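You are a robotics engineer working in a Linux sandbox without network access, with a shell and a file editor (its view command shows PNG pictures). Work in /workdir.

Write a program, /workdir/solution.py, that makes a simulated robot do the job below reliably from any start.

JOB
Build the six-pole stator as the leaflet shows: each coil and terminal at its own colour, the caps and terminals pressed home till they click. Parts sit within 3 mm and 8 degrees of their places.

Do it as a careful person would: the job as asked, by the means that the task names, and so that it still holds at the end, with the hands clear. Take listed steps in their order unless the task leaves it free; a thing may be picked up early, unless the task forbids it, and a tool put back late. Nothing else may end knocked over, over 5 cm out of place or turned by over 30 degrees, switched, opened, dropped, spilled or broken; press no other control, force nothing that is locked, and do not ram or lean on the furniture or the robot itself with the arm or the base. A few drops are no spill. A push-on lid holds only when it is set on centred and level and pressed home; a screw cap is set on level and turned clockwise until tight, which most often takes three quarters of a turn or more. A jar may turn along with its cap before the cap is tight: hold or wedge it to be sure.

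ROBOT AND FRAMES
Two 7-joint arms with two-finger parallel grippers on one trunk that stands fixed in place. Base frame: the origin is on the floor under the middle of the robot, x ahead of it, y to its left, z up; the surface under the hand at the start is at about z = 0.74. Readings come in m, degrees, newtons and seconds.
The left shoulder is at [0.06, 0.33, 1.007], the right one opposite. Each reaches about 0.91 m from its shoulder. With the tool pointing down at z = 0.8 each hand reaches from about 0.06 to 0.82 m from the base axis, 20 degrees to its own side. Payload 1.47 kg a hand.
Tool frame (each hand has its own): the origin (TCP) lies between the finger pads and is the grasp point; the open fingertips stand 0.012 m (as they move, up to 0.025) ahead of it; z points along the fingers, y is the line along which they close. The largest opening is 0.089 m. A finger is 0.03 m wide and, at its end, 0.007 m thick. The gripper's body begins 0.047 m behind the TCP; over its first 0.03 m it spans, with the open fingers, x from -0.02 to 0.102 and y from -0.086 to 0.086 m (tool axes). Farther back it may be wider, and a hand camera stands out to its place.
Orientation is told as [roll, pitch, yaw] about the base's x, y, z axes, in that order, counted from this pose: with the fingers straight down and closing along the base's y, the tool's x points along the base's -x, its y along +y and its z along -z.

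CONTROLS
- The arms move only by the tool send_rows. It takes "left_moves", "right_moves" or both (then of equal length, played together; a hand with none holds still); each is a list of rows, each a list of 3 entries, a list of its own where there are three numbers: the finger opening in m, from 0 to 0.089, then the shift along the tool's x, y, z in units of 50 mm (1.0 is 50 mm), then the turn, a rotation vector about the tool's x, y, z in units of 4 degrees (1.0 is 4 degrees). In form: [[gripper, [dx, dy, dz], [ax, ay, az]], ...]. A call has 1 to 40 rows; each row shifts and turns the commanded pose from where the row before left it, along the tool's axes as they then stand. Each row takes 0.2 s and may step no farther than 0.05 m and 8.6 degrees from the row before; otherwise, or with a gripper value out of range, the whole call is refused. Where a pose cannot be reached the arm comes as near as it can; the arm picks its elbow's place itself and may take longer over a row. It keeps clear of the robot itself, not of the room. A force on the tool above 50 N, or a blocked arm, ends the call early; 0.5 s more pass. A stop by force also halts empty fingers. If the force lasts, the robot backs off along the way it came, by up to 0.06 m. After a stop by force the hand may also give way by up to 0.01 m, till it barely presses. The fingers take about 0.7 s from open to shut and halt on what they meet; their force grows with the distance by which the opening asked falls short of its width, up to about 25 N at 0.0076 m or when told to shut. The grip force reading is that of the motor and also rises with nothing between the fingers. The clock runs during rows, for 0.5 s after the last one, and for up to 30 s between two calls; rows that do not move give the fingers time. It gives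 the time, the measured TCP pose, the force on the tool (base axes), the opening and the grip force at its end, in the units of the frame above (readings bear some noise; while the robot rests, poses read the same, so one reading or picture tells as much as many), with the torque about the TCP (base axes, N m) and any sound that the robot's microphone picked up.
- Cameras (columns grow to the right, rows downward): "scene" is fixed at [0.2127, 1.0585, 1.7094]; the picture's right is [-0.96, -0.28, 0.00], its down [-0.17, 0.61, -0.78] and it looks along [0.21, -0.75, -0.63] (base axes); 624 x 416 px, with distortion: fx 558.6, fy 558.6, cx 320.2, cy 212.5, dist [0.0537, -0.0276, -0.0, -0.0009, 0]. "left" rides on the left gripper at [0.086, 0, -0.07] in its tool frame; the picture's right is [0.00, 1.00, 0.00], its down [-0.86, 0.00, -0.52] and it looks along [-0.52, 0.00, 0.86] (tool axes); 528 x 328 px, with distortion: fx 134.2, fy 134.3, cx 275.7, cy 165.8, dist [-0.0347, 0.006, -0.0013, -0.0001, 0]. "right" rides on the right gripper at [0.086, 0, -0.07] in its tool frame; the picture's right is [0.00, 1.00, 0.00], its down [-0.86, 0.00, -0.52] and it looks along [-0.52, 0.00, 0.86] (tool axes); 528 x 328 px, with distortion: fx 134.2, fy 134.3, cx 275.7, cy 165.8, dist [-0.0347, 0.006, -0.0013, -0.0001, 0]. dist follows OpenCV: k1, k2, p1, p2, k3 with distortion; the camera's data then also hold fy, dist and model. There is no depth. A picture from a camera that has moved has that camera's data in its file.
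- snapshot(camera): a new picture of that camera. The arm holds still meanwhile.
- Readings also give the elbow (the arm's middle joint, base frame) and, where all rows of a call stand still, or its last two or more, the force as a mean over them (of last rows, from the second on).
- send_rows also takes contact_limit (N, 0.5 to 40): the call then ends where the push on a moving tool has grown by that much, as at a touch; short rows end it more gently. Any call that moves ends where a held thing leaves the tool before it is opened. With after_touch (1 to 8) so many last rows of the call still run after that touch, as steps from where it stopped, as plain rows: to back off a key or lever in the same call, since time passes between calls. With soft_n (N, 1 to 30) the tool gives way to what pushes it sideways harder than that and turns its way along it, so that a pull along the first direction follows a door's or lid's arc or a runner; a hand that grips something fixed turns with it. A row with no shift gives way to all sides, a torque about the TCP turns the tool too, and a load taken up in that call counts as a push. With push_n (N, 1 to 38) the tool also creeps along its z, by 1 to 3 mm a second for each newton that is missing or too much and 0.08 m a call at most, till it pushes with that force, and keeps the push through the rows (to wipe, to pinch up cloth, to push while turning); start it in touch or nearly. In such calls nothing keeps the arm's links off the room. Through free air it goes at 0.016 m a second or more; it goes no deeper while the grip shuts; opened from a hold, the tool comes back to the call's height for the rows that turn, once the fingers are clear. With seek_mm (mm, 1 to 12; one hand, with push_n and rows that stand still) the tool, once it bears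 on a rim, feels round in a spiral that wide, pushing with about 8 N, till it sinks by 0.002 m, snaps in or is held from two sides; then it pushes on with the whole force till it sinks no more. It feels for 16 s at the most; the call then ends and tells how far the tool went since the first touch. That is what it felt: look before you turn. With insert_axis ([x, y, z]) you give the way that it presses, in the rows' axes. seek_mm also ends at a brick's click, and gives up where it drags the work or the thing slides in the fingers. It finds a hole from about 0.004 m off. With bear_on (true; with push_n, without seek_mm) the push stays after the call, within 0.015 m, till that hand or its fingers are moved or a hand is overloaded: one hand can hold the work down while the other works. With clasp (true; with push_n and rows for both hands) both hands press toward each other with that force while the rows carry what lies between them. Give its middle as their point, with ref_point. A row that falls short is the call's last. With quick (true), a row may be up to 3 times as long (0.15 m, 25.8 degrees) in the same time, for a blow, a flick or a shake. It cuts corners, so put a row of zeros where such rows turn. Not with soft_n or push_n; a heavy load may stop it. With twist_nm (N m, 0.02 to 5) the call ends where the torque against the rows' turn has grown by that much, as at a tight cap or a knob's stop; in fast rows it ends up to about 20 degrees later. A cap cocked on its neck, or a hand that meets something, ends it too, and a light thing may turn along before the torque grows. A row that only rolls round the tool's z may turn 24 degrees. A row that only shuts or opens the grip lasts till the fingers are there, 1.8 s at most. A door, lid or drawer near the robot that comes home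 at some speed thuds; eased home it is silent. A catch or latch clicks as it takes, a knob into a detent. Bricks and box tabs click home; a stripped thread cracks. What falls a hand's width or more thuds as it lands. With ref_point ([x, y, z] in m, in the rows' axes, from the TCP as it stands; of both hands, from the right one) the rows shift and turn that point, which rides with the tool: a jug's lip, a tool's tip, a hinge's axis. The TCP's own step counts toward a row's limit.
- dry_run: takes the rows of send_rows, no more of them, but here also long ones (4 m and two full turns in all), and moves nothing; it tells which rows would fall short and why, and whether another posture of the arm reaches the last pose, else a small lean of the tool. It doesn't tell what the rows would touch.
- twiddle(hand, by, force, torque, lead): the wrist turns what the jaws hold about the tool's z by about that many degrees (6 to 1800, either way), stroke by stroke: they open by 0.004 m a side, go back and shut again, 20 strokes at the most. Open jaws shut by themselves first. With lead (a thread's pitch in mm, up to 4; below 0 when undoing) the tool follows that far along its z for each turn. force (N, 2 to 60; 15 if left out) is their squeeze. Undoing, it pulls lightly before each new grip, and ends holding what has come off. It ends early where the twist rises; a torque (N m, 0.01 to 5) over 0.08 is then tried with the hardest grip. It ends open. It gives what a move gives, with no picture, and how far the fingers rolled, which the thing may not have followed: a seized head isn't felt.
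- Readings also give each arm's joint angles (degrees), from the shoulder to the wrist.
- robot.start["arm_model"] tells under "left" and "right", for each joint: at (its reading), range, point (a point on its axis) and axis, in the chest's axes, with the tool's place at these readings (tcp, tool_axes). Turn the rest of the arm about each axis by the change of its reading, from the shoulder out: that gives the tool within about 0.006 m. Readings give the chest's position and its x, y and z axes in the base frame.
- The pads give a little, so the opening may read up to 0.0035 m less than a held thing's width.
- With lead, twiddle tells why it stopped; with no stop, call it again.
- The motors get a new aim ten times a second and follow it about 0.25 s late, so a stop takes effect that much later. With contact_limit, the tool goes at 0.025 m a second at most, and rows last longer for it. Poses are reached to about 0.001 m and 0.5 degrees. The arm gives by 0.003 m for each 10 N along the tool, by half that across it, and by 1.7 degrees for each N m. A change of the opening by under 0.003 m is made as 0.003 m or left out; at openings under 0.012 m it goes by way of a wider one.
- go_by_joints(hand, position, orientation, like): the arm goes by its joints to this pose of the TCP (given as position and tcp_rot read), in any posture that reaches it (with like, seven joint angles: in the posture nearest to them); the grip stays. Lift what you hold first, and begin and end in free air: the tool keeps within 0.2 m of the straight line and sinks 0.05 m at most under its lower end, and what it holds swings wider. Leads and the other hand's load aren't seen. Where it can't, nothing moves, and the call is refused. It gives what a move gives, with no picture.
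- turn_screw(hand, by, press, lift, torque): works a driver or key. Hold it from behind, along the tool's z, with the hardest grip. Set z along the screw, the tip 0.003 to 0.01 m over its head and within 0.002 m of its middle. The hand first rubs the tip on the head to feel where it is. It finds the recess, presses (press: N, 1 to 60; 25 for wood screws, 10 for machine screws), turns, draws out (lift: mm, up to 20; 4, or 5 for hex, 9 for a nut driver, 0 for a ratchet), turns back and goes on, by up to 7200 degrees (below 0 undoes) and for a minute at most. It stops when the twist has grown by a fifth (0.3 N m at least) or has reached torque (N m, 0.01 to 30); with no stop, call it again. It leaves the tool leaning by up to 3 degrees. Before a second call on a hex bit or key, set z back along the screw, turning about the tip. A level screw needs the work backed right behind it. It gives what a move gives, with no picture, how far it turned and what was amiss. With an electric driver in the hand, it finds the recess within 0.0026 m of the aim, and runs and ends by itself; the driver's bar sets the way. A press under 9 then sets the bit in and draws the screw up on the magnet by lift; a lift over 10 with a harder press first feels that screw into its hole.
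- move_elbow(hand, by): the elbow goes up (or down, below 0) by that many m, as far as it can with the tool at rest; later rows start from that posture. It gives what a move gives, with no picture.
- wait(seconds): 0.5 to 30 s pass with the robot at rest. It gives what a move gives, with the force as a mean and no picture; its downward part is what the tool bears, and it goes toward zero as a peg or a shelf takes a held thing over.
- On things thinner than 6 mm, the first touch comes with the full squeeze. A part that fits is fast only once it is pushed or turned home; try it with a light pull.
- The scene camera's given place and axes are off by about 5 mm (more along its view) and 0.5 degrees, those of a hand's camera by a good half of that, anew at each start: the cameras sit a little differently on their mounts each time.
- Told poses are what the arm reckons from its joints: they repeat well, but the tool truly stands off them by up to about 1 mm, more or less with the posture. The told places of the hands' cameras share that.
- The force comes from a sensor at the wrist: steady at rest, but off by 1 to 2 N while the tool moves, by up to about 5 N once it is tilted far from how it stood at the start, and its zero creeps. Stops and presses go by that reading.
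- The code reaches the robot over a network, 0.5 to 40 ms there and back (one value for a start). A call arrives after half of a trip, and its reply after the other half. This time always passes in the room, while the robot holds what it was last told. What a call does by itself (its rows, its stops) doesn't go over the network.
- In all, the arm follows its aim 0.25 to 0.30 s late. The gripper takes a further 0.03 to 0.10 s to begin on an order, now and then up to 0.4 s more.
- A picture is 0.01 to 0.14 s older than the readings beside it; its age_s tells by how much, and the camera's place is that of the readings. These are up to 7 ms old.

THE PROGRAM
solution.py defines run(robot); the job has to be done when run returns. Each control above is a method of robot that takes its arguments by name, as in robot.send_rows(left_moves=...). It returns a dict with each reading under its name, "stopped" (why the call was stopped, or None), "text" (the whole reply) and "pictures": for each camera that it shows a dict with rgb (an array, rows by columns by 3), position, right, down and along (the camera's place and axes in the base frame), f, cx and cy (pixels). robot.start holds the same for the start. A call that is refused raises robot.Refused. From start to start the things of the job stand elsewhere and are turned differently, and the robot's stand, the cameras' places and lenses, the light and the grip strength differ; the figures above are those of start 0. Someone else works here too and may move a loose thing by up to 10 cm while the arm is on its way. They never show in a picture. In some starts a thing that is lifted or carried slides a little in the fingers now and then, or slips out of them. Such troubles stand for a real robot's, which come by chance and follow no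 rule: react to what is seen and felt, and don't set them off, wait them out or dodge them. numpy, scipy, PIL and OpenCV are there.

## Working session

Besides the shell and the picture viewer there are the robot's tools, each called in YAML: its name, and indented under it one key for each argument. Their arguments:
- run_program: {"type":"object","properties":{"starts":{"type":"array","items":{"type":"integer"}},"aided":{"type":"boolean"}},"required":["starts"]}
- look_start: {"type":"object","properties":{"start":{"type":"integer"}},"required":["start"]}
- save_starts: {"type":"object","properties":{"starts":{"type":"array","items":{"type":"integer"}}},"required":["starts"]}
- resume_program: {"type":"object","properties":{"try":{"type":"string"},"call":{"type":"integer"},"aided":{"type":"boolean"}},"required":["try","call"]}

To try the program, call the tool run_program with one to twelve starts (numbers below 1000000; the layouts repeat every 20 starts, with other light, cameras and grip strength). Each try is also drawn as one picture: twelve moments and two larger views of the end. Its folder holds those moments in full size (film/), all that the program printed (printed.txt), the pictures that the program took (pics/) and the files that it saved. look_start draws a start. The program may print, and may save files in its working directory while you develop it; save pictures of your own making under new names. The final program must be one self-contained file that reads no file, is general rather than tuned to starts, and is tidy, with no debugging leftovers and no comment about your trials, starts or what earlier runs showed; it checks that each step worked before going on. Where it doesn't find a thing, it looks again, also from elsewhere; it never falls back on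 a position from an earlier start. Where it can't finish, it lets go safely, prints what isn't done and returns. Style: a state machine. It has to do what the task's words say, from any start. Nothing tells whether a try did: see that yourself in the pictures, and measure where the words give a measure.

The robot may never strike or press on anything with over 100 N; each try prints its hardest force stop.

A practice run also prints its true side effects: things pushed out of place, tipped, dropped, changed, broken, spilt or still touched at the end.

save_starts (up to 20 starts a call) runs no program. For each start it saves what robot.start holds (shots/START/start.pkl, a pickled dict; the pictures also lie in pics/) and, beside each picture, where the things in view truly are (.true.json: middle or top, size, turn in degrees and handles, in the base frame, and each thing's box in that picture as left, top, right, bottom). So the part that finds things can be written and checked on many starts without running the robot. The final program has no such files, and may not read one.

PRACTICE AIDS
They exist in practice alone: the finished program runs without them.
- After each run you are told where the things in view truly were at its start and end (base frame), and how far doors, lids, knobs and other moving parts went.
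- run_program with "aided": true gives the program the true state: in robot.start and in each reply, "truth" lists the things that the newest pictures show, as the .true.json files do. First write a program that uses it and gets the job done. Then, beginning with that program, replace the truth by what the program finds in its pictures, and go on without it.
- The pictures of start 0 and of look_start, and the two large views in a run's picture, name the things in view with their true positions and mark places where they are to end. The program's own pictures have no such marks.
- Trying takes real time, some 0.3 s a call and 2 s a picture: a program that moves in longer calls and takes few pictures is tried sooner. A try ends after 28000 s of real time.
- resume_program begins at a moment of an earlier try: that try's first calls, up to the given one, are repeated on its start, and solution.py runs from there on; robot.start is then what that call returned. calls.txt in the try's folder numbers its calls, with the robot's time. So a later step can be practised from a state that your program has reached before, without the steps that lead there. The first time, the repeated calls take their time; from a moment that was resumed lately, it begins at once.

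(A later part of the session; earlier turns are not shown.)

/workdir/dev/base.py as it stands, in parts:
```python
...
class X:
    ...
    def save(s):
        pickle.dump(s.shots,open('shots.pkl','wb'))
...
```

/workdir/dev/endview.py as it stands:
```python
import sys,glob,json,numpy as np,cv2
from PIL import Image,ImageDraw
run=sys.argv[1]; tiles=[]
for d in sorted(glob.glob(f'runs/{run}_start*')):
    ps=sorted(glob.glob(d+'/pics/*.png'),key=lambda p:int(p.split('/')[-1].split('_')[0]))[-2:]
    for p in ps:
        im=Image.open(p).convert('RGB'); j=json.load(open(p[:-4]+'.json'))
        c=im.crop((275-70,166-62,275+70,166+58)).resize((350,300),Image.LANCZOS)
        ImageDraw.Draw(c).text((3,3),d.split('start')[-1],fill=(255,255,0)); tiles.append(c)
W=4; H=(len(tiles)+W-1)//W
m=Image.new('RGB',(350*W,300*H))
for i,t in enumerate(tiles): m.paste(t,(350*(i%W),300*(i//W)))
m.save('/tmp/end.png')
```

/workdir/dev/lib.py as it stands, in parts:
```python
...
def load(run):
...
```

View /tmp/end.png

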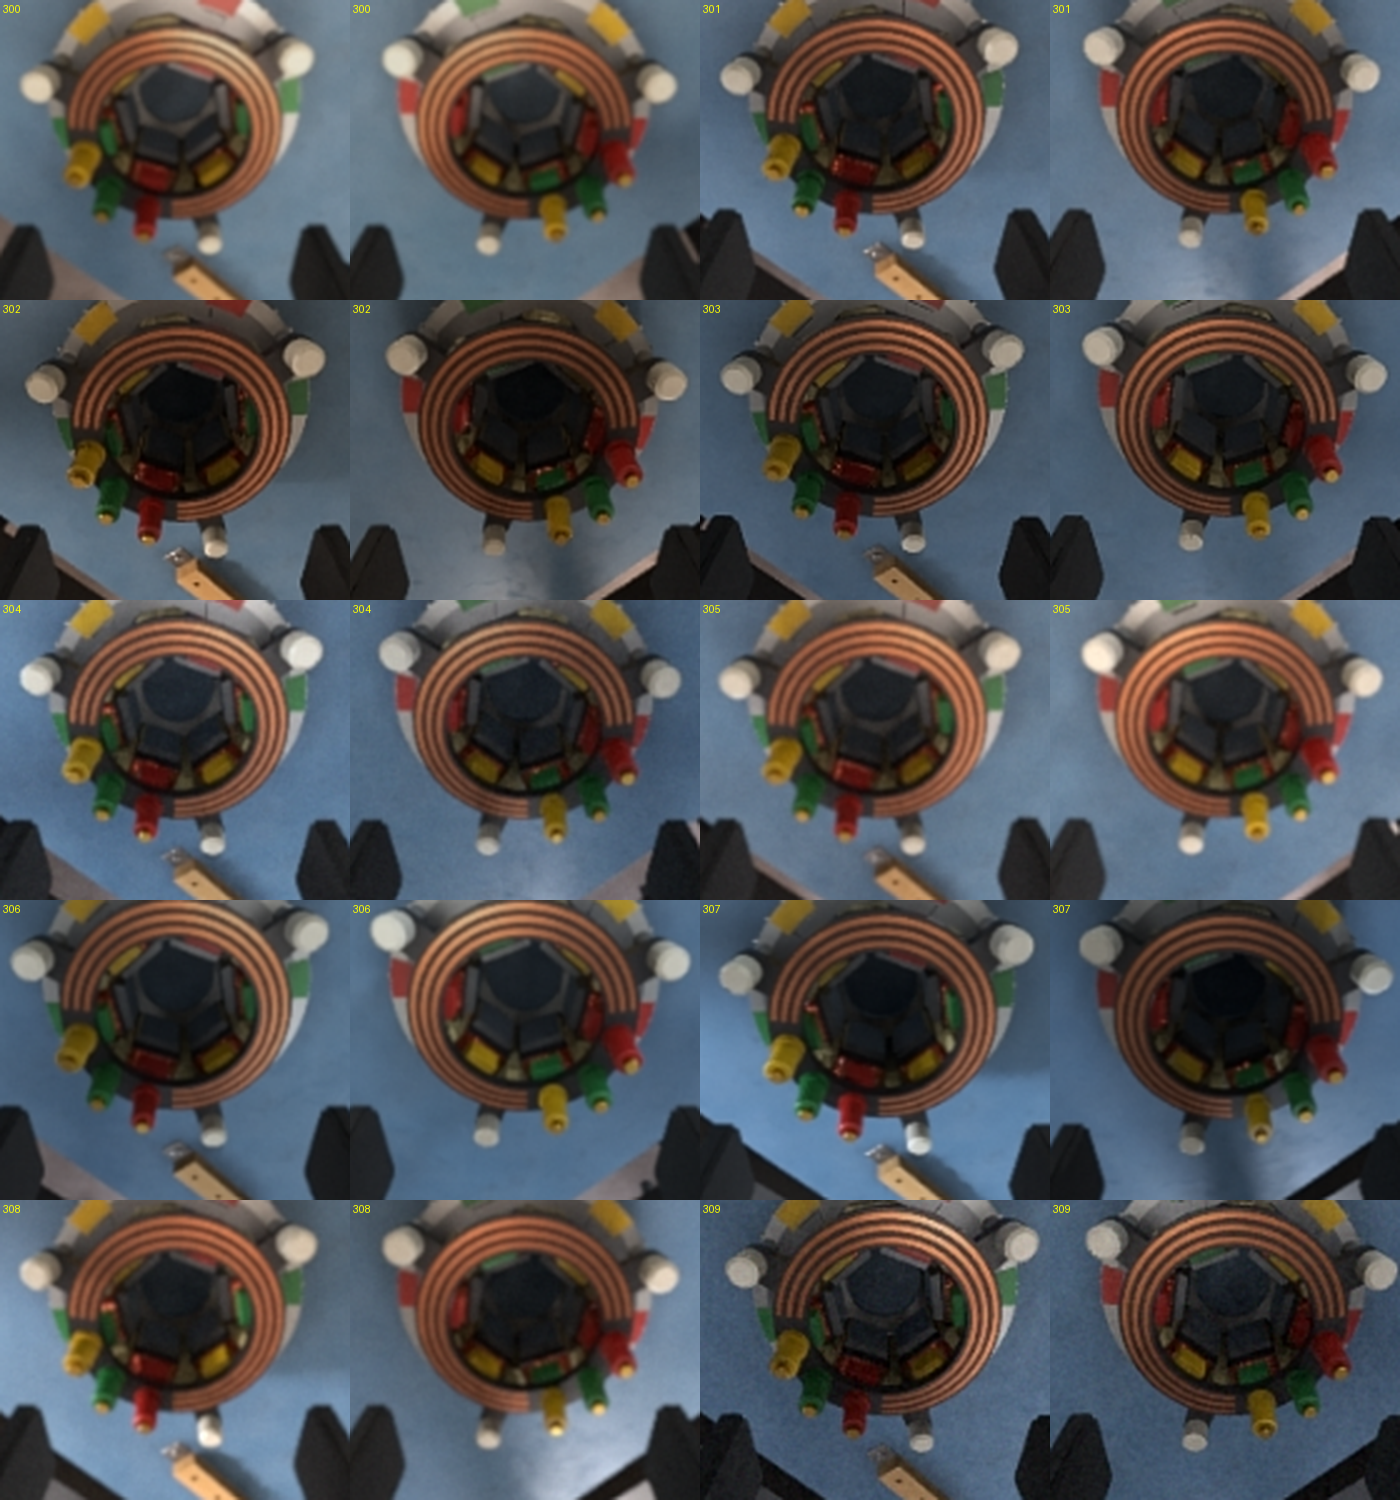

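run_program:
  starts: [310,311,312,313,314,315,316,317,318,319]

```text
start 310: the program ran to its end; ended at 1146 s after 764 calls; force stops 0; side effects: none; picture: runs/039_start310/film.png
truly, at the start (base frame, m): yellow-topped pole coil middle [0.392, 0.135, 0.774], turned -104.0 degrees; green-topped pole coil middle [0.63, 0.323, 0.774], turned 138.0 degrees; red-topped pole coil middle [0.423, 0.387, 0.774], turned 131.0 degrees; yellow-topped pole coil middle [0.567, 0.211, 0.774], turned 41.0 degrees; green-topped pole coil middle [0.402, 0.214, 0.774], turned -58.0 degrees; red-topped pole coil middle [0.403, 0.313, 0.774], turned 39.0 degrees; cream pole wedge middle [0.633, 0.145, 0.774], turned -152.0 degrees; cream pole wedge middle [0.511, 0.299, 0.774], turned 108.0 degrees; cream pole wedge middle [0.704, 0.032, 0.774], turned -39.0 degrees; cream pole wedge middle [0.686, 0.166, 0.774], turned -156.0 degrees; cream pole wedge middle [0.569, 0.348, 0.774], turned -177.0 degrees; cream pole wedge middle [0.57, 0.301, 0.774], turned -22.0 degrees; black connection ring middle [0.523, -0.102, 0.747], turned -2.0 degrees; white push cap middle [0.488, -0.229, 0.747], turned 78.0 degrees; white push cap middle [0.638, -0.214, 0.747], turned -51.0 degrees; white push cap middle [0.619, -0.279, 0.747], turned -161.0 degrees
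truly, at the end (base frame, m): yellow-topped pole coil middle [0.521, 0.021, 0.78], turned -91.0 degrees; green-topped pole coil middle [0.478, 0.095, 0.78], turned 151.0 degrees; red-topped pole coil middle [0.478, 0.046, 0.78], turned -151.0 degrees; yellow-topped pole coil middle [0.52, 0.119, 0.78], turned 90.0 degrees; green-topped pole coil middle [0.561, 0.046, 0.78], turned -30.0 degrees; red-topped pole coil middle [0.562, 0.094, 0.78], turned 30.0 degrees; cream pole wedge middle [0.573, 0.07, 0.78], turned 0.0 degrees; cream pole wedge middle [0.494, 0.115, 0.78], turned 119.0 degrees; cream pole wedge middle [0.546, 0.025, 0.78], turned -62.0 degrees; cream pole wedge middle [0.546, 0.114, 0.78], turned 60.0 degrees; cream pole wedge middle [0.495, 0.026, 0.78], turned -120.0 degrees; cream pole wedge middle [0.469, 0.07, 0.78], turned -180.0 degrees; black connection ring middle [0.531, 0.07, 0.821], turned -90.0 degrees; white push cap middle [0.492, -0.001, 0.831], turned 131.0 degrees; white push cap middle [0.596, 0.07, 0.831], turned -59.0 degrees; white push cap middle [0.492, 0.14, 0.831], turned -105.0 degrees
Done.

start 311: the program ran to its end; ended at 1292 s after 805 calls; force stops 0; side effects: none; picture: runs/039_start311/film.png
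truly, at the start (base frame, m): yellow-topped pole coil middle [0.4, 0.141, 0.774], turned -26.0 degrees; green-topped pole coil middle [0.541, 0.322, 0.774], turned -124.0 degrees; red-topped pole coil middle [0.465, 0.414, 0.774], turned 133.0 degrees; yellow-topped pole coil middle [0.724, 0.225, 0.774], turned 31.0 degrees; green-topped pole coil middle [0.571, 0.228, 0.774], turned 153.0 degrees; red-topped pole coil middle [0.619, 0.429, 0.774], turned -44.0 degrees; cream pole wedge middle [0.843, 0.428, 0.774], turned 78.0 degrees; cream pole wedge middle [0.744, 0.127, 0.774], turned 173.0 degrees; cream pole wedge middle [0.715, 0.285, 0.774], turned 124.0 degrees; cream pole wedge middle [0.632, 0.205, 0.774], turned 148.0 degrees; cream pole wedge middle [0.464, 0.287, 0.774], turned -73.0 degrees; cream pole wedge middle [0.689, 0.541, 0.774], turned -34.0 degrees; black connection ring middle [0.586, -0.13, 0.747], turned -111.0 degrees; white push cap middle [0.465, -0.257, 0.747], turned 64.0 degrees; white push cap middle [0.609, -0.3, 0.747], turned 40.0 degrees; white push cap middle [0.712, -0.354, 0.747], turned 44.0 degrees
truly, at the end (base frame, m): yellow-topped pole coil middle [0.57, 0.021, 0.78], turned -90.0 degrees; green-topped pole coil middle [0.528, 0.094, 0.78], turned 150.0 degrees; red-topped pole coil middle [0.612, 0.094, 0.78], turned 30.0 degrees; yellow-topped pole coil middle [0.57, 0.119, 0.78], turned 90.0 degrees; green-topped pole coil middle [0.611, 0.046, 0.78], turned -30.0 degrees; red-topped pole coil middle [0.528, 0.046, 0.78], turned -150.0 degrees; cream pole wedge middle [0.596, 0.024, 0.78], turned -59.0 degrees; cream pole wedge middle [0.544, 0.025, 0.78], turned -120.0 degrees; cream pole wedge middle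 [0.545, 0.114, 0.78], turned 119.0 degrees; cream pole wedge middle [0.596, 0.114, 0.78], turned 60.0 degrees; cream pole wedge middle [0.518, 0.071, 0.78], turned 180.0 degrees; black connection ring middle [0.581, 0.07, 0.821], turned -90.0 degrees; white push cap middle [0.542, 0.0, 0.831], turned 67.0 degrees; white push cap middle [0.542, 0.14, 0.831], turned -84.0 degrees; white push cap middle [0.646, 0.07, 0.831], turned 72.0 degrees; yellow phase terminal middle [0.525, 0.097, 0.835], turned 170.0 degrees
Done.

start 312: the program ran to its end; ended at 1214 s after 769 calls; force stops 0; side effects: none; picture: runs/039_start312/film.png
truly, at the start (base frame, m): yellow-topped pole coil middle [0.34, 0.142, 0.774], turned 22.0 degrees; green-topped pole coil middle [0.364, 0.23, 0.774], turned -42.0 degrees; red-topped pole coil middle [0.273, 0.333, 0.774], turned 26.0 degrees; yellow-topped pole coil middle [0.511, 0.113, 0.774], turned 135.0 degrees; green-topped pole coil middle [0.256, 0.095, 0.774], turned 67.0 degrees; red-topped pole coil middle [0.338, 0.305, 0.774], turned -76.0 degrees; cream pole wedge middle [0.563, -0.03, 0.774], turned -153.0 degrees; cream pole wedge middle [0.512, 0.297, 0.774], turned 97.0 degrees; cream pole wedge middle [0.529, 0.236, 0.774], turned 123.0 degrees; cream pole wedge middle [0.239, 0.192, 0.774], turned -2.0 degrees; cream pole wedge middle [0.483, 0.341, 0.774], turned -19.0 degrees; cream pole wedge middle [0.575, 0.148, 0.774], turned -119.0 degrees; black connection ring middle [0.513, -0.214, 0.747], turned -85.0 degrees; white push cap middle [0.257, -0.346, 0.747], turned 171.0 degrees; white push cap middle [0.355, -0.42, 0.747], turned 26.0 degrees; white push cap middle [0.4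, -0.296, 0.747], turned -80.0 degrees
truly, at the end (base frame, m): yellow-topped pole coil middle [0.42, 0.019, 0.78], turned 90.0 degrees; green-topped pole coil middle [0.461, -0.054, 0.78], turned -29.0 degrees; red-topped pole coil middle [0.378, -0.055, 0.78], turned -150.0 degrees; yellow-topped pole coil middle [0.42, -0.079, 0.78], turned -90.0 degrees; green-topped pole coil middle [0.378, -0.005, 0.78], turned 151.0 degrees; red-topped pole coil middle [0.462, -0.006, 0.78], turned 31.0 degrees; cream pole wedge middle [0.473, -0.031, 0.78], turned 0.0 degrees; cream pole wedge middle [0.394, -0.076, 0.78], turned -121.0 degrees; cream pole wedge middle [0.367, -0.03, 0.78], turned 180.0 degrees; cream pole wedge middle [0.394, 0.015, 0.78], turned 121.0 degrees; cream pole wedge middle [0.447, -0.076, 0.78], turned -60.0 degrees; cream pole wedge middle [0.447, 0.015, 0.78], turned 60.0 degrees; black connection ring middle [0.431, -0.03, 0.821], turned -90.0 degrees; white push cap middle [0.392, -0.101, 0.831], turned 107.0 degrees; white push cap middle [0.392, 0.04, 0.831], turned -140.0 degrees; white push cap middle [0.496, -0.03, 0.831], turned -137.0 degrees
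Done.

start 313: the program ran to its end; ended at 1202 s after 761 calls; force stops 0; side effects: none; picture: runs/039_start313/film.png
truly, at the start (base frame, m): yellow-topped pole coil middle [0.306, -0.012, 0.774], turned -32.0 degrees; green-topped pole coil middle [0.495, 0.195, 0.774], turned 124.0 degrees; red-topped pole coil middle [0.436, 0.364, 0.774], turned -164.0 degrees; yellow-topped pole coil middle [0.474, 0.122, 0.774], turned 98.0 degrees; green-topped pole coil middle [0.413, 0.212, 0.774], turned -102.0 degrees; red-topped pole coil middle [0.599, 0.27, 0.774], turned 61.0 degrees; cream pole wedge middle [0.669, 0.27, 0.774], turned 142.0 degrees; cream pole wedge middle [0.617, -0.03, 0.774], turned -63.0 degrees; cream pole wedge middle [0.375, 0.093, 0.774], turned -17.0 degrees; cream pole wedge middle [0.36, -0.002, 0.774], turned -162.0 degrees; cream pole wedge middle [0.463, 0.284, 0.774], turned -125.0 degrees; cream pole wedge middle [0.293, 0.185, 0.774], turned 164.0 degrees; black connection ring middle [0.557, -0.245, 0.747], turned 107.0 degrees; white push cap middle [0.478, -0.45, 0.747], turned 147.0 degrees; white push cap middle [0.391, -0.35, 0.747], turned -26.0 degrees; white push cap middle [0.439, -0.304, 0.747], turned -95.0 degrees
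truly, at the end (base frame, m): yellow-topped pole coil middle [0.47, -0.079, 0.78], turned -90.0 degrees; green-topped pole coil middle [0.512, -0.054, 0.78], turned -31.0 degrees; red-topped pole coil middle [0.428, -0.055, 0.78], turned -150.0 degrees; yellow-topped pole coil middle [0.47, 0.018, 0.78], turned 89.0 degrees; green-topped pole coil middle [0.429, -0.006, 0.78], turned 150.0 degrees; red-topped pole coil middle [0.513, -0.006, 0.78], turned 30.0 degrees; cream pole wedge middle [0.496, -0.075, 0.78], turned -59.0 degrees; cream pole wedge middle [0.496, 0.014, 0.78], turned 61.0 degrees; cream pole wedge middle [0.444, 0.015, 0.78], turned 119.0 degrees; cream pole wedge middle [0.522, -0.03, 0.78], turned -1.0 degrees; cream pole wedge middle [0.443, -0.076, 0.78], turned -120.0 degrees; cream pole wedge middle [0.418, -0.031, 0.78], turned -179.0 degrees; black connection ring middle [0.481, -0.03, 0.821], turned -90.0 degrees; white push cap middle [0.442, 0.04, 0.831], turned -153.0 degrees; white push cap middle [0.546, -0.03, 0.831], turned 45.0 degrees; white push cap middle [0.442, -0.101, 0.831], turned -75.0 degrees
Done.

start 314: the program ran to its end; ended at 1169 s after 767 calls; force stops 0; side effects: none; picture: runs/039_start314/film.png
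truly, at the start (base frame, m): yellow-topped pole coil middle [0.27, 0.126, 0.774], turned 23.0 degrees; green-topped pole coil middle [0.512, 0.313, 0.774], turned 98.0 degrees; red-topped pole coil middle [0.282, 0.428, 0.774], turned 103.0 degrees; yellow-topped pole coil middle [0.456, 0.198, 0.774], turned -1.0 degrees; green-topped pole coil middle [0.262, 0.195, 0.774], turned -110.0 degrees; red-topped pole coil middle [0.326, 0.337, 0.774], turned 6.0 degrees; cream pole wedge middle [0.505, -0.045, 0.774], turned 70.0 degrees; cream pole wedge middle [0.403, 0.326, 0.774], turned 65.0 degrees; cream pole wedge middle [0.31, 0.499, 0.774], turned -98.0 degrees; cream pole wedge middle [0.559, 0.428, 0.774], turned -122.0 degrees; cream pole wedge middle [0.269, 0.323, 0.774], turned 22.0 degrees; cream pole wedge middle [0.461, 0.423, 0.774], turned -32.0 degrees; black connection ring middle [0.431, -0.167, 0.747], turned 9.0 degrees; white push cap middle [0.49, -0.365, 0.747], turned 110.0 degrees; white push cap middle [0.353, -0.304, 0.747], turned 43.0 degrees; white push cap middle [0.549, -0.307, 0.747], turned 45.0 degrees
truly, at the end (base frame, m): yellow-topped pole coil middle [0.421, 0.118, 0.78], turned 91.0 degrees; green-topped pole coil middle [0.378, 0.094, 0.78], turned 150.0 degrees; red-topped pole coil middle [0.378, 0.046, 0.78], turned -151.0 degrees; yellow-topped pole coil middle [0.42, 0.021, 0.78], turned -90.0 degrees; green-topped pole coil middle [0.461, 0.046, 0.78], turned -30.0 degrees; red-topped pole coil middle [0.462, 0.094, 0.78], turned 30.0 degrees; cream pole wedge middle [0.471, 0.07, 0.78], turned 0.0 degrees; cream pole wedge middle [0.447, 0.115, 0.78], turned 62.0 degrees; cream pole wedge middle [0.393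, 0.025, 0.78], turned -120.0 degrees; cream pole wedge middle [0.367, 0.07, 0.78], turned -180.0 degrees; cream pole wedge middle [0.446, 0.025, 0.78], turned -60.0 degrees; cream pole wedge middle [0.395, 0.115, 0.78], turned 121.0 degrees; black connection ring middle [0.431, 0.07, 0.821], turned -90.0 degrees; white push cap middle [0.392, 0.14, 0.831], turned 87.0 degrees; white push cap middle [0.496, 0.07, 0.831], turned 150.0 degrees; yellow phase terminal middle [0.374, 0.097, 0.835], turned -28.0 degrees
Done.

start 315: the program ran to its end; ended at 1220 s after 780 calls; force stops 0; side effects: none; picture: runs/039_start315/film.png
truly, at the start (base frame, m): yellow-topped pole coil middle [0.414, 0.011, 0.774], turned -84.0 degrees; green-topped pole coil middle [0.556, 0.171, 0.774], turned 95.0 degrees; red-topped pole coil middle [0.454, 0.198, 0.774], turned 157.0 degrees; yellow-topped pole coil middle [0.596, 0.08, 0.774], turned 151.0 degrees; green-topped pole coil middle [0.48, 0.135, 0.774], turned 162.0 degrees; red-topped pole coil middle [0.598, 0.255, 0.774], turned -155.0 degrees; cream pole wedge middle [0.454, 0.063, 0.774], turned 161.0 degrees; cream pole wedge middle [0.662, 0.204, 0.774], turned -59.0 degrees; cream pole wedge middle [0.682, 0.118, 0.774], turned 24.0 degrees; cream pole wedge middle [0.733, 0.052, 0.774], turned -30.0 degrees; cream pole wedge middle [0.791, 0.369, 0.774], turned 39.0 degrees; cream pole wedge middle [0.529, 0.077, 0.774], turned 148.0 degrees; black connection ring middle [0.704, -0.285, 0.747], turned 93.0 degrees; white push cap middle [0.643, -0.466, 0.747], turned -53.0 degrees; white push cap middle [0.541, -0.45, 0.747], turned -12.0 degrees; white push cap middle [0.579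, -0.396, 0.747], turned -127.0 degrees
truly, at the end (base frame, m): yellow-topped pole coil middle [0.57, -0.129, 0.78], turned -90.0 degrees; green-topped pole coil middle [0.528, -0.056, 0.78], turned 150.0 degrees; red-topped pole coil middle [0.528, -0.105, 0.78], turned -150.0 degrees; yellow-topped pole coil middle [0.57, -0.032, 0.78], turned 90.0 degrees; green-topped pole coil middle [0.612, -0.105, 0.78], turned -30.0 degrees; red-topped pole coil middle [0.612, -0.056, 0.78], turned 30.0 degrees; cream pole wedge middle [0.596, -0.035, 0.78], turned 60.0 degrees; cream pole wedge middle [0.519, -0.081, 0.78], turned 178.0 degrees; cream pole wedge middle [0.543, -0.035, 0.78], turned 120.0 degrees; cream pole wedge middle [0.596, -0.126, 0.78], turned -60.0 degrees; cream pole wedge middle [0.545, -0.124, 0.78], turned -121.0 degrees; black connection ring middle [0.581, -0.08, 0.821], turned -90.0 degrees; white push cap middle [0.646, -0.08, 0.831], turned -58.0 degrees; white push cap middle [0.542, -0.01, 0.831], turned 7.0 degrees; white push cap middle [0.542, -0.151, 0.831], turned -123.0 degrees; yellow phase terminal middle [0.525, -0.053, 0.835], turned 119.0 degrees
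Done.

start 316: the program ran to its end; ended at 1332 s after 871 calls; force stops 0; side effects: none; picture: runs/039_start316/film.png
truly, at the start (base frame, m): yellow-topped pole coil middle [0.375, 0.053, 0.774], turned -136.0 degrees; green-topped pole coil middle [0.44, 0.171, 0.774], turned -114.0 degrees; red-topped pole coil middle [0.359, 0.27, 0.774], turned 13.0 degrees; yellow-topped pole coil middle [0.507, 0.183, 0.774], turned 174.0 degrees; green-topped pole coil middle [0.432, 0.262, 0.774], turned -123.0 degrees; red-topped pole coil middle [0.467, 0.353, 0.774], turned 67.0 degrees; cream pole wedge middle [0.346, -0.086, 0.774], turned 97.0 degrees; cream pole wedge middle [0.467, 0.436, 0.774], turned -173.0 degrees; cream pole wedge middle [0.542, 0.296, 0.774], turned 137.0 degrees; cream pole wedge middle [0.617, 0.228, 0.774], turned 179.0 degrees; cream pole wedge middle [0.479, 0.108, 0.774], turned -20.0 degrees; cream pole wedge middle [0.412, 0.329, 0.774], turned -7.0 degrees; black connection ring middle [0.618, -0.232, 0.747], turned -71.0 degrees; white push cap middle [0.435, -0.372, 0.747], turned 159.0 degrees; white push cap middle [0.496, -0.331, 0.747], turned -55.0 degrees; white push cap middle [0.812, -0.231, 0.747], turned -40.0 degrees
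truly, at the end (base frame, m): yellow-topped pole coil middle [0.52, -0.078, 0.78], turned -90.0 degrees; green-topped pole coil middle [0.562, -0.055, 0.78], turned -30.0 degrees; red-topped pole coil middle [0.478, -0.054, 0.78], turned -150.0 degrees; yellow-topped pole coil middle [0.52, 0.018, 0.78], turned 90.0 degrees; green-topped pole coil middle [0.478, -0.006, 0.78], turned 151.0 degrees; red-topped pole coil middle [0.562, -0.006, 0.78], turned 30.0 degrees; cream pole wedge middle [0.546, 0.015, 0.78], turned 60.0 degrees; cream pole wedge middle [0.545, -0.075, 0.78], turned -60.0 degrees; cream pole wedge middle [0.494, 0.015, 0.78], turned 120.0 degrees; cream pole wedge middle [0.494, -0.075, 0.78], turned -120.0 degrees; cream pole wedge middle [0.571, -0.031, 0.78], turned 0.0 degrees; cream pole wedge middle [0.467, -0.03, 0.78], turned -180.0 degrees; black connection ring middle [0.531, -0.03, 0.821], turned -90.0 degrees; white push cap middle [0.492, -0.101, 0.831], turned 10.0 degrees; white push cap middle [0.596, -0.03, 0.831], turned 37.0 degrees; yellow phase terminal middle [0.474, -0.003, 0.835], turned 143.0 degrees
Done.

start 317: the program ran to its end; ended at 1454 s after 916 calls; force stops 0; side effects: none; picture: runs/039_start317/film.png
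truly, at the start (base frame, m): yellow-topped pole coil middle [0.28, 0.407, 0.774], turned 13.0 degrees; green-topped pole coil middle [0.462, 0.345, 0.774], turned -59.0 degrees; red-topped pole coil middle [0.284, 0.506, 0.774], turned -159.0 degrees; yellow-topped pole coil middle [0.476, 0.28, 0.774], turned 175.0 degrees; green-topped pole coil middle [0.346, 0.256, 0.774], turned 178.0 degrees; red-topped pole coil middle [0.411, 0.492, 0.774], turned -168.0 degrees; cream pole wedge middle [0.506, 0.418, 0.774], turned -82.0 degrees; cream pole wedge middle [0.572, -0.072, 0.774], turned 151.0 degrees; cream pole wedge middle [0.273, 0.188, 0.774], turned 105.0 degrees; cream pole wedge middle [0.534, 0.319, 0.774], turned -158.0 degrees; cream pole wedge middle [0.615, 0.504, 0.774], turned -16.0 degrees; cream pole wedge middle [0.543, 0.258, 0.774], turned 5.0 degrees; black connection ring middle [0.457, -0.064, 0.747], turned -93.0 degrees; white push cap middle [0.414, -0.236, 0.747], turned -152.0 degrees; white push cap middle [0.501, -0.249, 0.747], turned 105.0 degrees; white push cap middle [0.659, -0.119, 0.747], turned 3.0 degrees
truly, at the end (base frame, m): yellow-topped pole coil middle [0.42, 0.072, 0.78], turned -91.0 degrees; green-topped pole coil middle [0.378, 0.144, 0.78], turned 150.0 degrees; red-topped pole coil middle [0.462, 0.144, 0.78], turned 30.0 degrees; yellow-topped pole coil middle [0.42, 0.168, 0.78], turned 90.0 degrees; green-topped pole coil middle [0.462, 0.096, 0.78], turned -31.0 degrees; red-topped pole coil middle [0.378, 0.096, 0.78], turned -150.0 degrees; cream pole wedge middle [0.394, 0.165, 0.78], turned 123.0 degrees; cream pole wedge middle [0.446, 0.076, 0.78], turned -61.0 degrees; cream pole wedge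 middle [0.368, 0.12, 0.78], turned 180.0 degrees; cream pole wedge middle [0.394, 0.075, 0.78], turned -120.0 degrees; cream pole wedge middle [0.446, 0.165, 0.78], turned 61.0 degrees; black connection ring middle [0.431, 0.12, 0.821], turned -90.0 degrees; white push cap middle [0.496, 0.12, 0.831], turned -95.0 degrees; white push cap middle [0.392, 0.19, 0.831], turned 156.0 degrees; white push cap middle [0.392, 0.049, 0.831], turned 142.0 degrees; yellow phase terminal middle [0.374, 0.147, 0.835], turned 136.0 degrees
Done.

start 318: the program ran to its end; ended at 1380 s after 892 calls; force stops 0; side effects: none; picture: runs/039_start318/film.png
truly, at the start (base frame, m): yellow-topped pole coil middle [0.438, 0.246, 0.774], turned 138.0 degrees; green-topped pole coil middle [0.538, 0.283, 0.774], turned -49.0 degrees; red-topped pole coil middle [0.339, 0.394, 0.774], turned 63.0 degrees; yellow-topped pole coil middle [0.514, 0.201, 0.774], turned 16.0 degrees; green-topped pole coil middle [0.37, 0.103, 0.774], turned 98.0 degrees; red-topped pole coil middle [0.512, 0.471, 0.774], turned -143.0 degrees; cream pole wedge middle [0.378, 0.32, 0.774], turned -43.0 degrees; cream pole wedge middle [0.447, 0.453, 0.774], turned 9.0 degrees; cream pole wedge middle [0.467, 0.358, 0.774], turned 96.0 degrees; cream pole wedge middle [0.618, 0.225, 0.774], turned 66.0 degrees; cream pole wedge middle [0.556, 0.4, 0.774], turned 44.0 degrees; cream pole wedge middle [0.641, 0.294, 0.774], turned -70.0 degrees; black connection ring middle [0.535, -0.135, 0.747], turned -58.0 degrees; white push cap middle [0.395, -0.332, 0.747], turned -103.0 degrees; white push cap middle [0.695, -0.281, 0.747], turned 19.0 degrees; white push cap middle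 [0.704, -0.236, 0.747], turned -148.0 degrees
truly, at the end (base frame, m): yellow-topped pole coil middle [0.521, 0.022, 0.78], turned -91.0 degrees; green-topped pole coil middle [0.478, 0.094, 0.78], turned 150.0 degrees; red-topped pole coil middle [0.562, 0.094, 0.78], turned 30.0 degrees; yellow-topped pole coil middle [0.52, 0.118, 0.78], turned 91.0 degrees; green-topped pole coil middle [0.562, 0.045, 0.78], turned -29.0 degrees; red-topped pole coil middle [0.478, 0.046, 0.78], turned -150.0 degrees; cream pole wedge middle [0.495, 0.114, 0.78], turned 120.0 degrees; cream pole wedge middle [0.547, 0.025, 0.78], turned -60.0 degrees; cream pole wedge middle [0.468, 0.07, 0.78], turned 179.0 degrees; cream pole wedge middle [0.572, 0.069, 0.78], turned 0.0 degrees; cream pole wedge middle [0.494, 0.025, 0.78], turned -121.0 degrees; cream pole wedge middle [0.547, 0.115, 0.78], turned 60.0 degrees; black connection ring middle [0.531, 0.07, 0.821], turned -90.0 degrees; white push cap middle [0.492, 0.14, 0.831], turned -44.0 degrees; white push cap middle [0.596, 0.07, 0.831], turned -47.0 degrees; white push cap middle [0.492, 0.0, 0.831], turned -115.0 degrees
Done.

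start 319: the program ran to its end; ended at 1250 s after 789 calls; force stops 0; side effects: none; picture: runs/039_start319/film.png
truly, at the start (base frame, m): yellow-topped pole coil middle [0.448, 0.226, 0.774], turned 58.0 degrees; green-topped pole coil middle [0.641, 0.22, 0.774], turned 126.0 degrees; red-topped pole coil middle [0.427, 0.296, 0.774], turned -19.0 degrees; yellow-topped pole coil middle [0.547, 0.197, 0.774], turned -42.0 degrees; green-topped pole coil middle [0.351, 0.217, 0.774], turned -45.0 degrees; red-topped pole coil middle [0.505, 0.401, 0.774], turned 88.0 degrees; cream pole wedge middle [0.535, 0.334, 0.774], turned -94.0 degrees; cream pole wedge middle [0.378, 0.384, 0.774], turned -27.0 degrees; cream pole wedge middle [0.653, 0.135, 0.774], turned -134.0 degrees; cream pole wedge middle [0.421, 0.507, 0.774], turned 23.0 degrees; cream pole wedge middle [0.607, 0.294, 0.774], turned -37.0 degrees; cream pole wedge middle [0.738, 0.338, 0.774], turned 125.0 degrees; black connection ring middle [0.564, -0.14, 0.747], turned -11.0 degrees; white push cap middle [0.582, -0.295, 0.747], turned -174.0 degrees; white push cap middle [0.448, -0.368, 0.747], turned 151.0 degrees; white push cap middle [0.675, -0.301, 0.747], turned 41.0 degrees
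truly, at the end (base frame, m): yellow-topped pole coil middle [0.519, 0.119, 0.78], turned 90.0 degrees; green-topped pole coil middle [0.561, 0.046, 0.78], turned -29.0 degrees; red-topped pole coil middle [0.561, 0.094, 0.78], turned 30.0 degrees; yellow-topped pole coil middle [0.52, 0.021, 0.78], turned -90.0 degrees; green-topped pole coil middle [0.478, 0.094, 0.78], turned 150.0 degrees; red-topped pole coil middle [0.478, 0.046, 0.78], turned -149.0 degrees; cream pole wedge middle [0.493, 0.115, 0.78], turned 119.0 degrees; cream pole wedge middle [0.545, 0.025, 0.78], turned -60.0 degrees; cream pole wedge middle [0.545, 0.116, 0.78], turned 60.0 degrees; cream pole wedge middle [0.468, 0.07, 0.78], turned -180.0 degrees; black connection ring middle [0.531, 0.07, 0.821], turned -90.0 degrees; white push cap middle [0.492, -0.001, 0.831], turned -55.0 degrees; white push cap middle [0.492, 0.14, 0.831], turned 45.0 degrees; white push cap middle [0.596, 0.07, 0.831], turned 84.0 degrees; yellow phase terminal middle [0.475, 0.096, 0.835], turned 139.0 degrees; green phase terminal middle [0.468, 0.07, 0.835], turned -179.0 degrees
Done.
```

```bash
cd /workdir && md5sum solution.py /tmp/final_v1.py runs/039_start31*/solution.py | awk '{print $1}' | sort | uniq -c && python3 dev/endview.py 039 && grep -c snapshot runs/039_start31*/calls.txt && cat runs/039_start31*/printed.txt
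```

```text
     12 36491c1d6de27152edcec64099a2f80b
runs/039_start310/calls.txt:128
runs/039_start311/calls.txt:136
runs/039_start312/calls.txt:124
runs/039_start313/calls.txt:125
runs/039_start314/calls.txt:124
runs/039_start315/calls.txt:128
runs/039_start316/calls.txt:156
runs/039_start317/calls.txt:145
runs/039_start318/calls.txt:137
runs/039_start319/calls.txt:122
Done.
Done.
Done.
Done.
Done.
Done.
Done.
Done.
Done.
Done.
```

View /tmp/end.png

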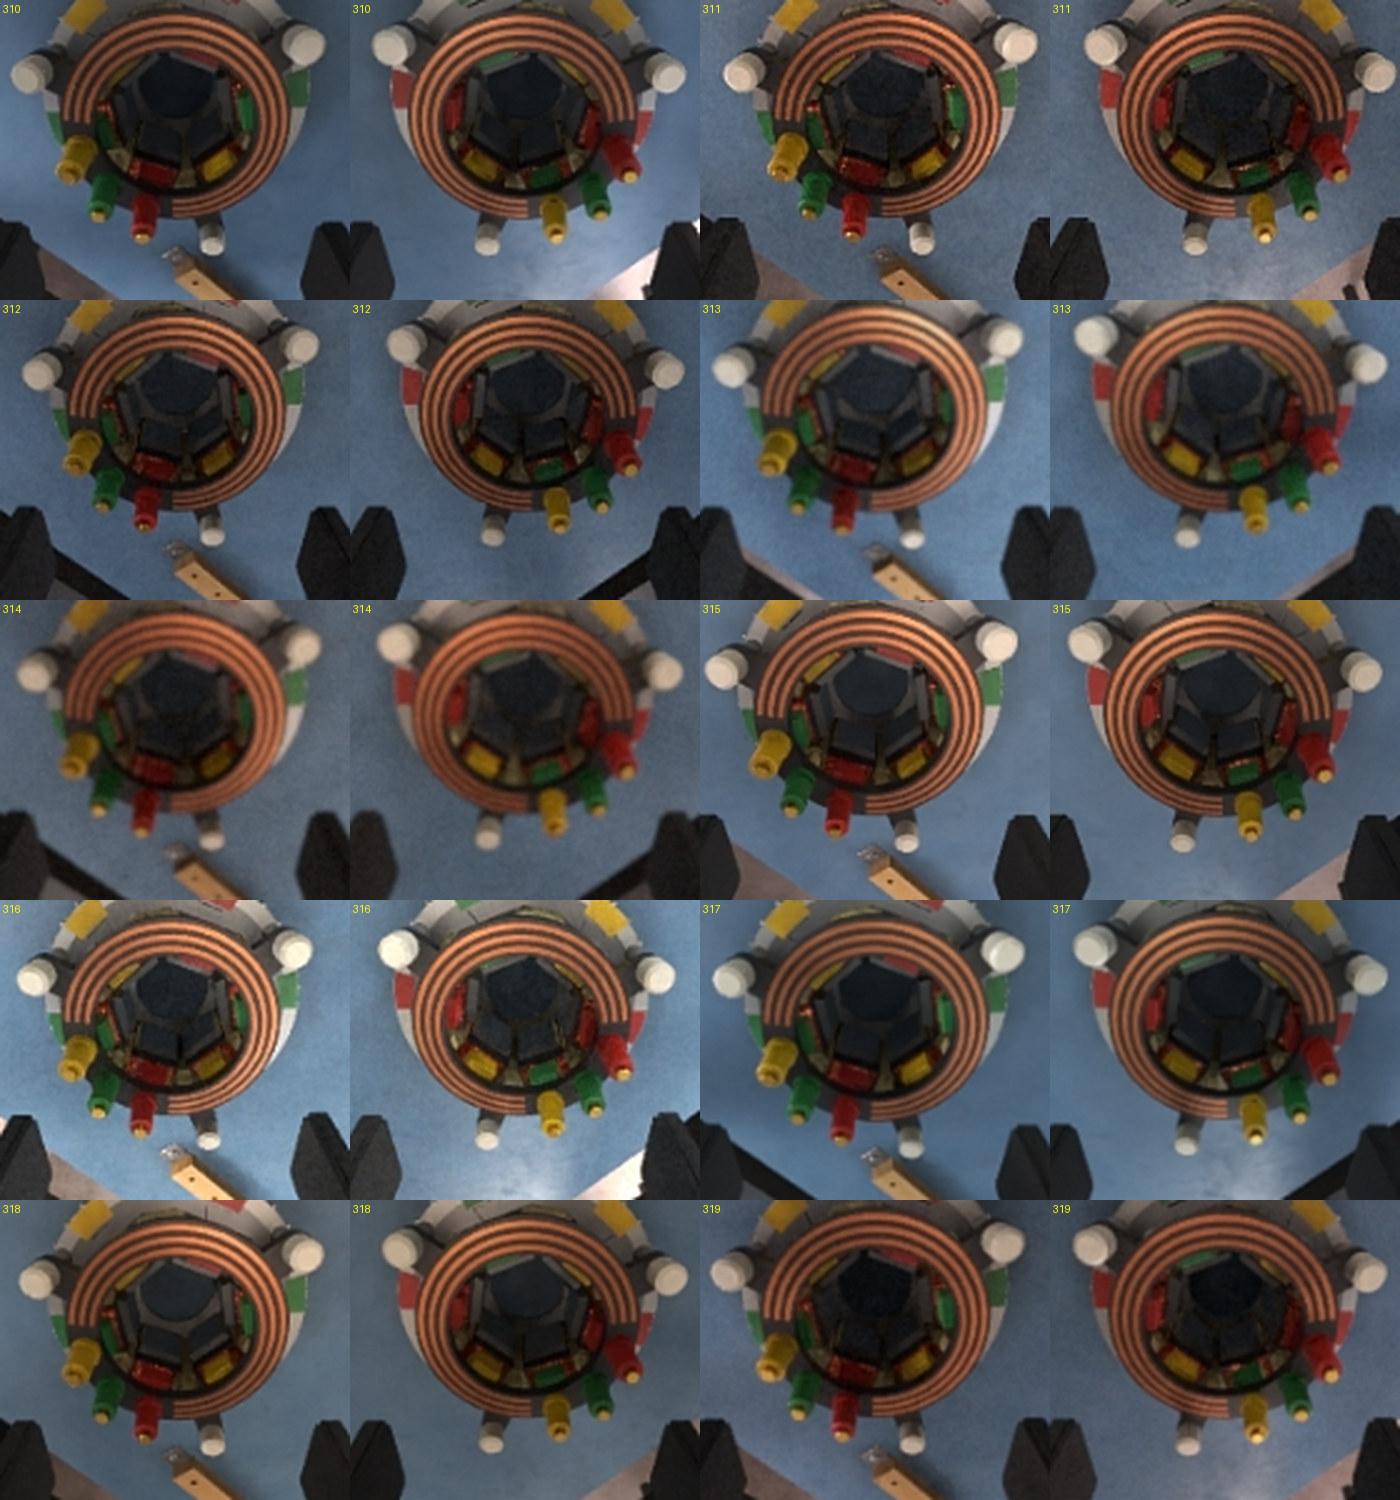

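```bash
cd /workdir && cat > dev/events.py <<'E'
import sys,glob,json,numpy as np
from PIL import Image,ImageDraw
def tool(j):
    R=np.c_[j['right'],j['down'],j['along']]; M=np.c_[[0,1,0],[-0.857,0,-0.515],[-0.515,0,0.857]]
    T=R@M.T; return np.array(j['position'])-T@np.array([0.086,0,-0.07]),T
EV=[]
for d in sorted(glob.glob('runs/03[89]_start*')):
    ps=sorted(glob.glob(d+'/pics/*.png'),key=lambda p:int(p.split('/')[-1].split('_')[0]))
    ps=[p for p in ps if not p.split('/')[-1].startswith('000')]
    P=[tool(json.load(open(p[:-4]+'.json'))) for p in ps]
    hi=[abs(p[2]-0.92)<0.004 and T[2,2]<-0.99 for p,T in P]
    i=0; ev=[]
    while i<len(P)-3:
        if all(hi[i:i+4]):
            ev.append(i); 
            while i<len(P) and hi[i]: i+=1
        else: i+=1
    rel=[i for i in range(26,len(P)-2) if all(abs(P[i+k][0][2]-0.97)<0.004 for k in range(3)) and np.linalg.norm(P[i][0]-P[i+2][0])<0.02]
    print(d[-3:],len(ps),[(i,np.round(P[i-1][0]*1e3).astype(int).tolist(),np.round(P[i][0][:2]*1e3).astype(int).tolist()) for i in ev],'reloc',rel)
    EV+=[(d[-3:],i,ps[i-1],ps[i]) for i in ev]
W=3; m=Image.new('RGB',(W*480,((len(EV)+W-1)//W)*200))
for n,(s,i,a,b) in enumerate(EV):
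    for k,p in enumerate((a,b)):
        c=Image.open(p).convert('RGB').crop((275-90,95,275+90,245)).resize((238,198),Image.LANCZOS)
        ImageDraw.Draw(c).text((3,3),f'{s} #{i-1+k}',fill=(255,255,0)); m.paste(c,(480*(n%W)+238*k,200*(n//W)))
m.save('/tmp/ev.png'); print(len(EV))
E
python3 dev/events.py
```

```text
300 125 [] reloc []
301 170 [(67, [621, 85, 822], [622, 87]), (74, [478, 203, 823], [453, 117]), (86, [619, 84, 822], [621, 87]), (129, [350, -244, 787], [390, -141]), (136, [304, -180, 771], [382, -163])] reloc []
302 125 [(114, [283, -249, 788], [291, -302])] reloc []
303 142 [(22, [517, 88, 822], [516, 88]), (96, [521, -362, 769], [540, -131])] reloc []
304 125 [(99, [501, -349, 809], [481, -313])] reloc []
305 126 [(37, [291, 290, 821], [386, 118])] reloc []
306 143 [(37, [476, 228, 822], [476, 227]), (49, [398, 180, 821], [435, 128]), (120, [325, -277, 828], [340, -255]), (127, [337, -260, 767], [341, -221])] reloc []
307 127 [] reloc []
308 123 [(47, [285, 323, 822], [315, 178])] reloc []
309 123 [(97, [292, -334, 769], [426, -100])] reloc []
310 128 [(94, [637, -213, 809], [637, -213])] reloc []
311 136 [(87, [601, -81, 807], [586, -131]), (125, [368, 10, 842], [422, 10])] reloc []
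312 124 [] reloc []
313 125 [(81, [528, -209, 807], [557, -245])] reloc []
314 124 [] reloc []
315 128 [] reloc []
316 156 [(22, [377, 54, 821], [377, 52]), (29, [374, 52, 822], [416, 12]), (62, [356, 269, 822], [359, 269]), (69, [465, 350, 822], [486, 281]), (140, [434, -148, 806], [450, -172])] reloc []
317 145 [(42, [415, 494, 822], [427, 392]), (72, [534, 320, 823], [496, 274])] reloc [100]
318 137 [(86, [704, -236, 809], [704, -235])] reloc [117]
319 122 [] reloc []
28
```

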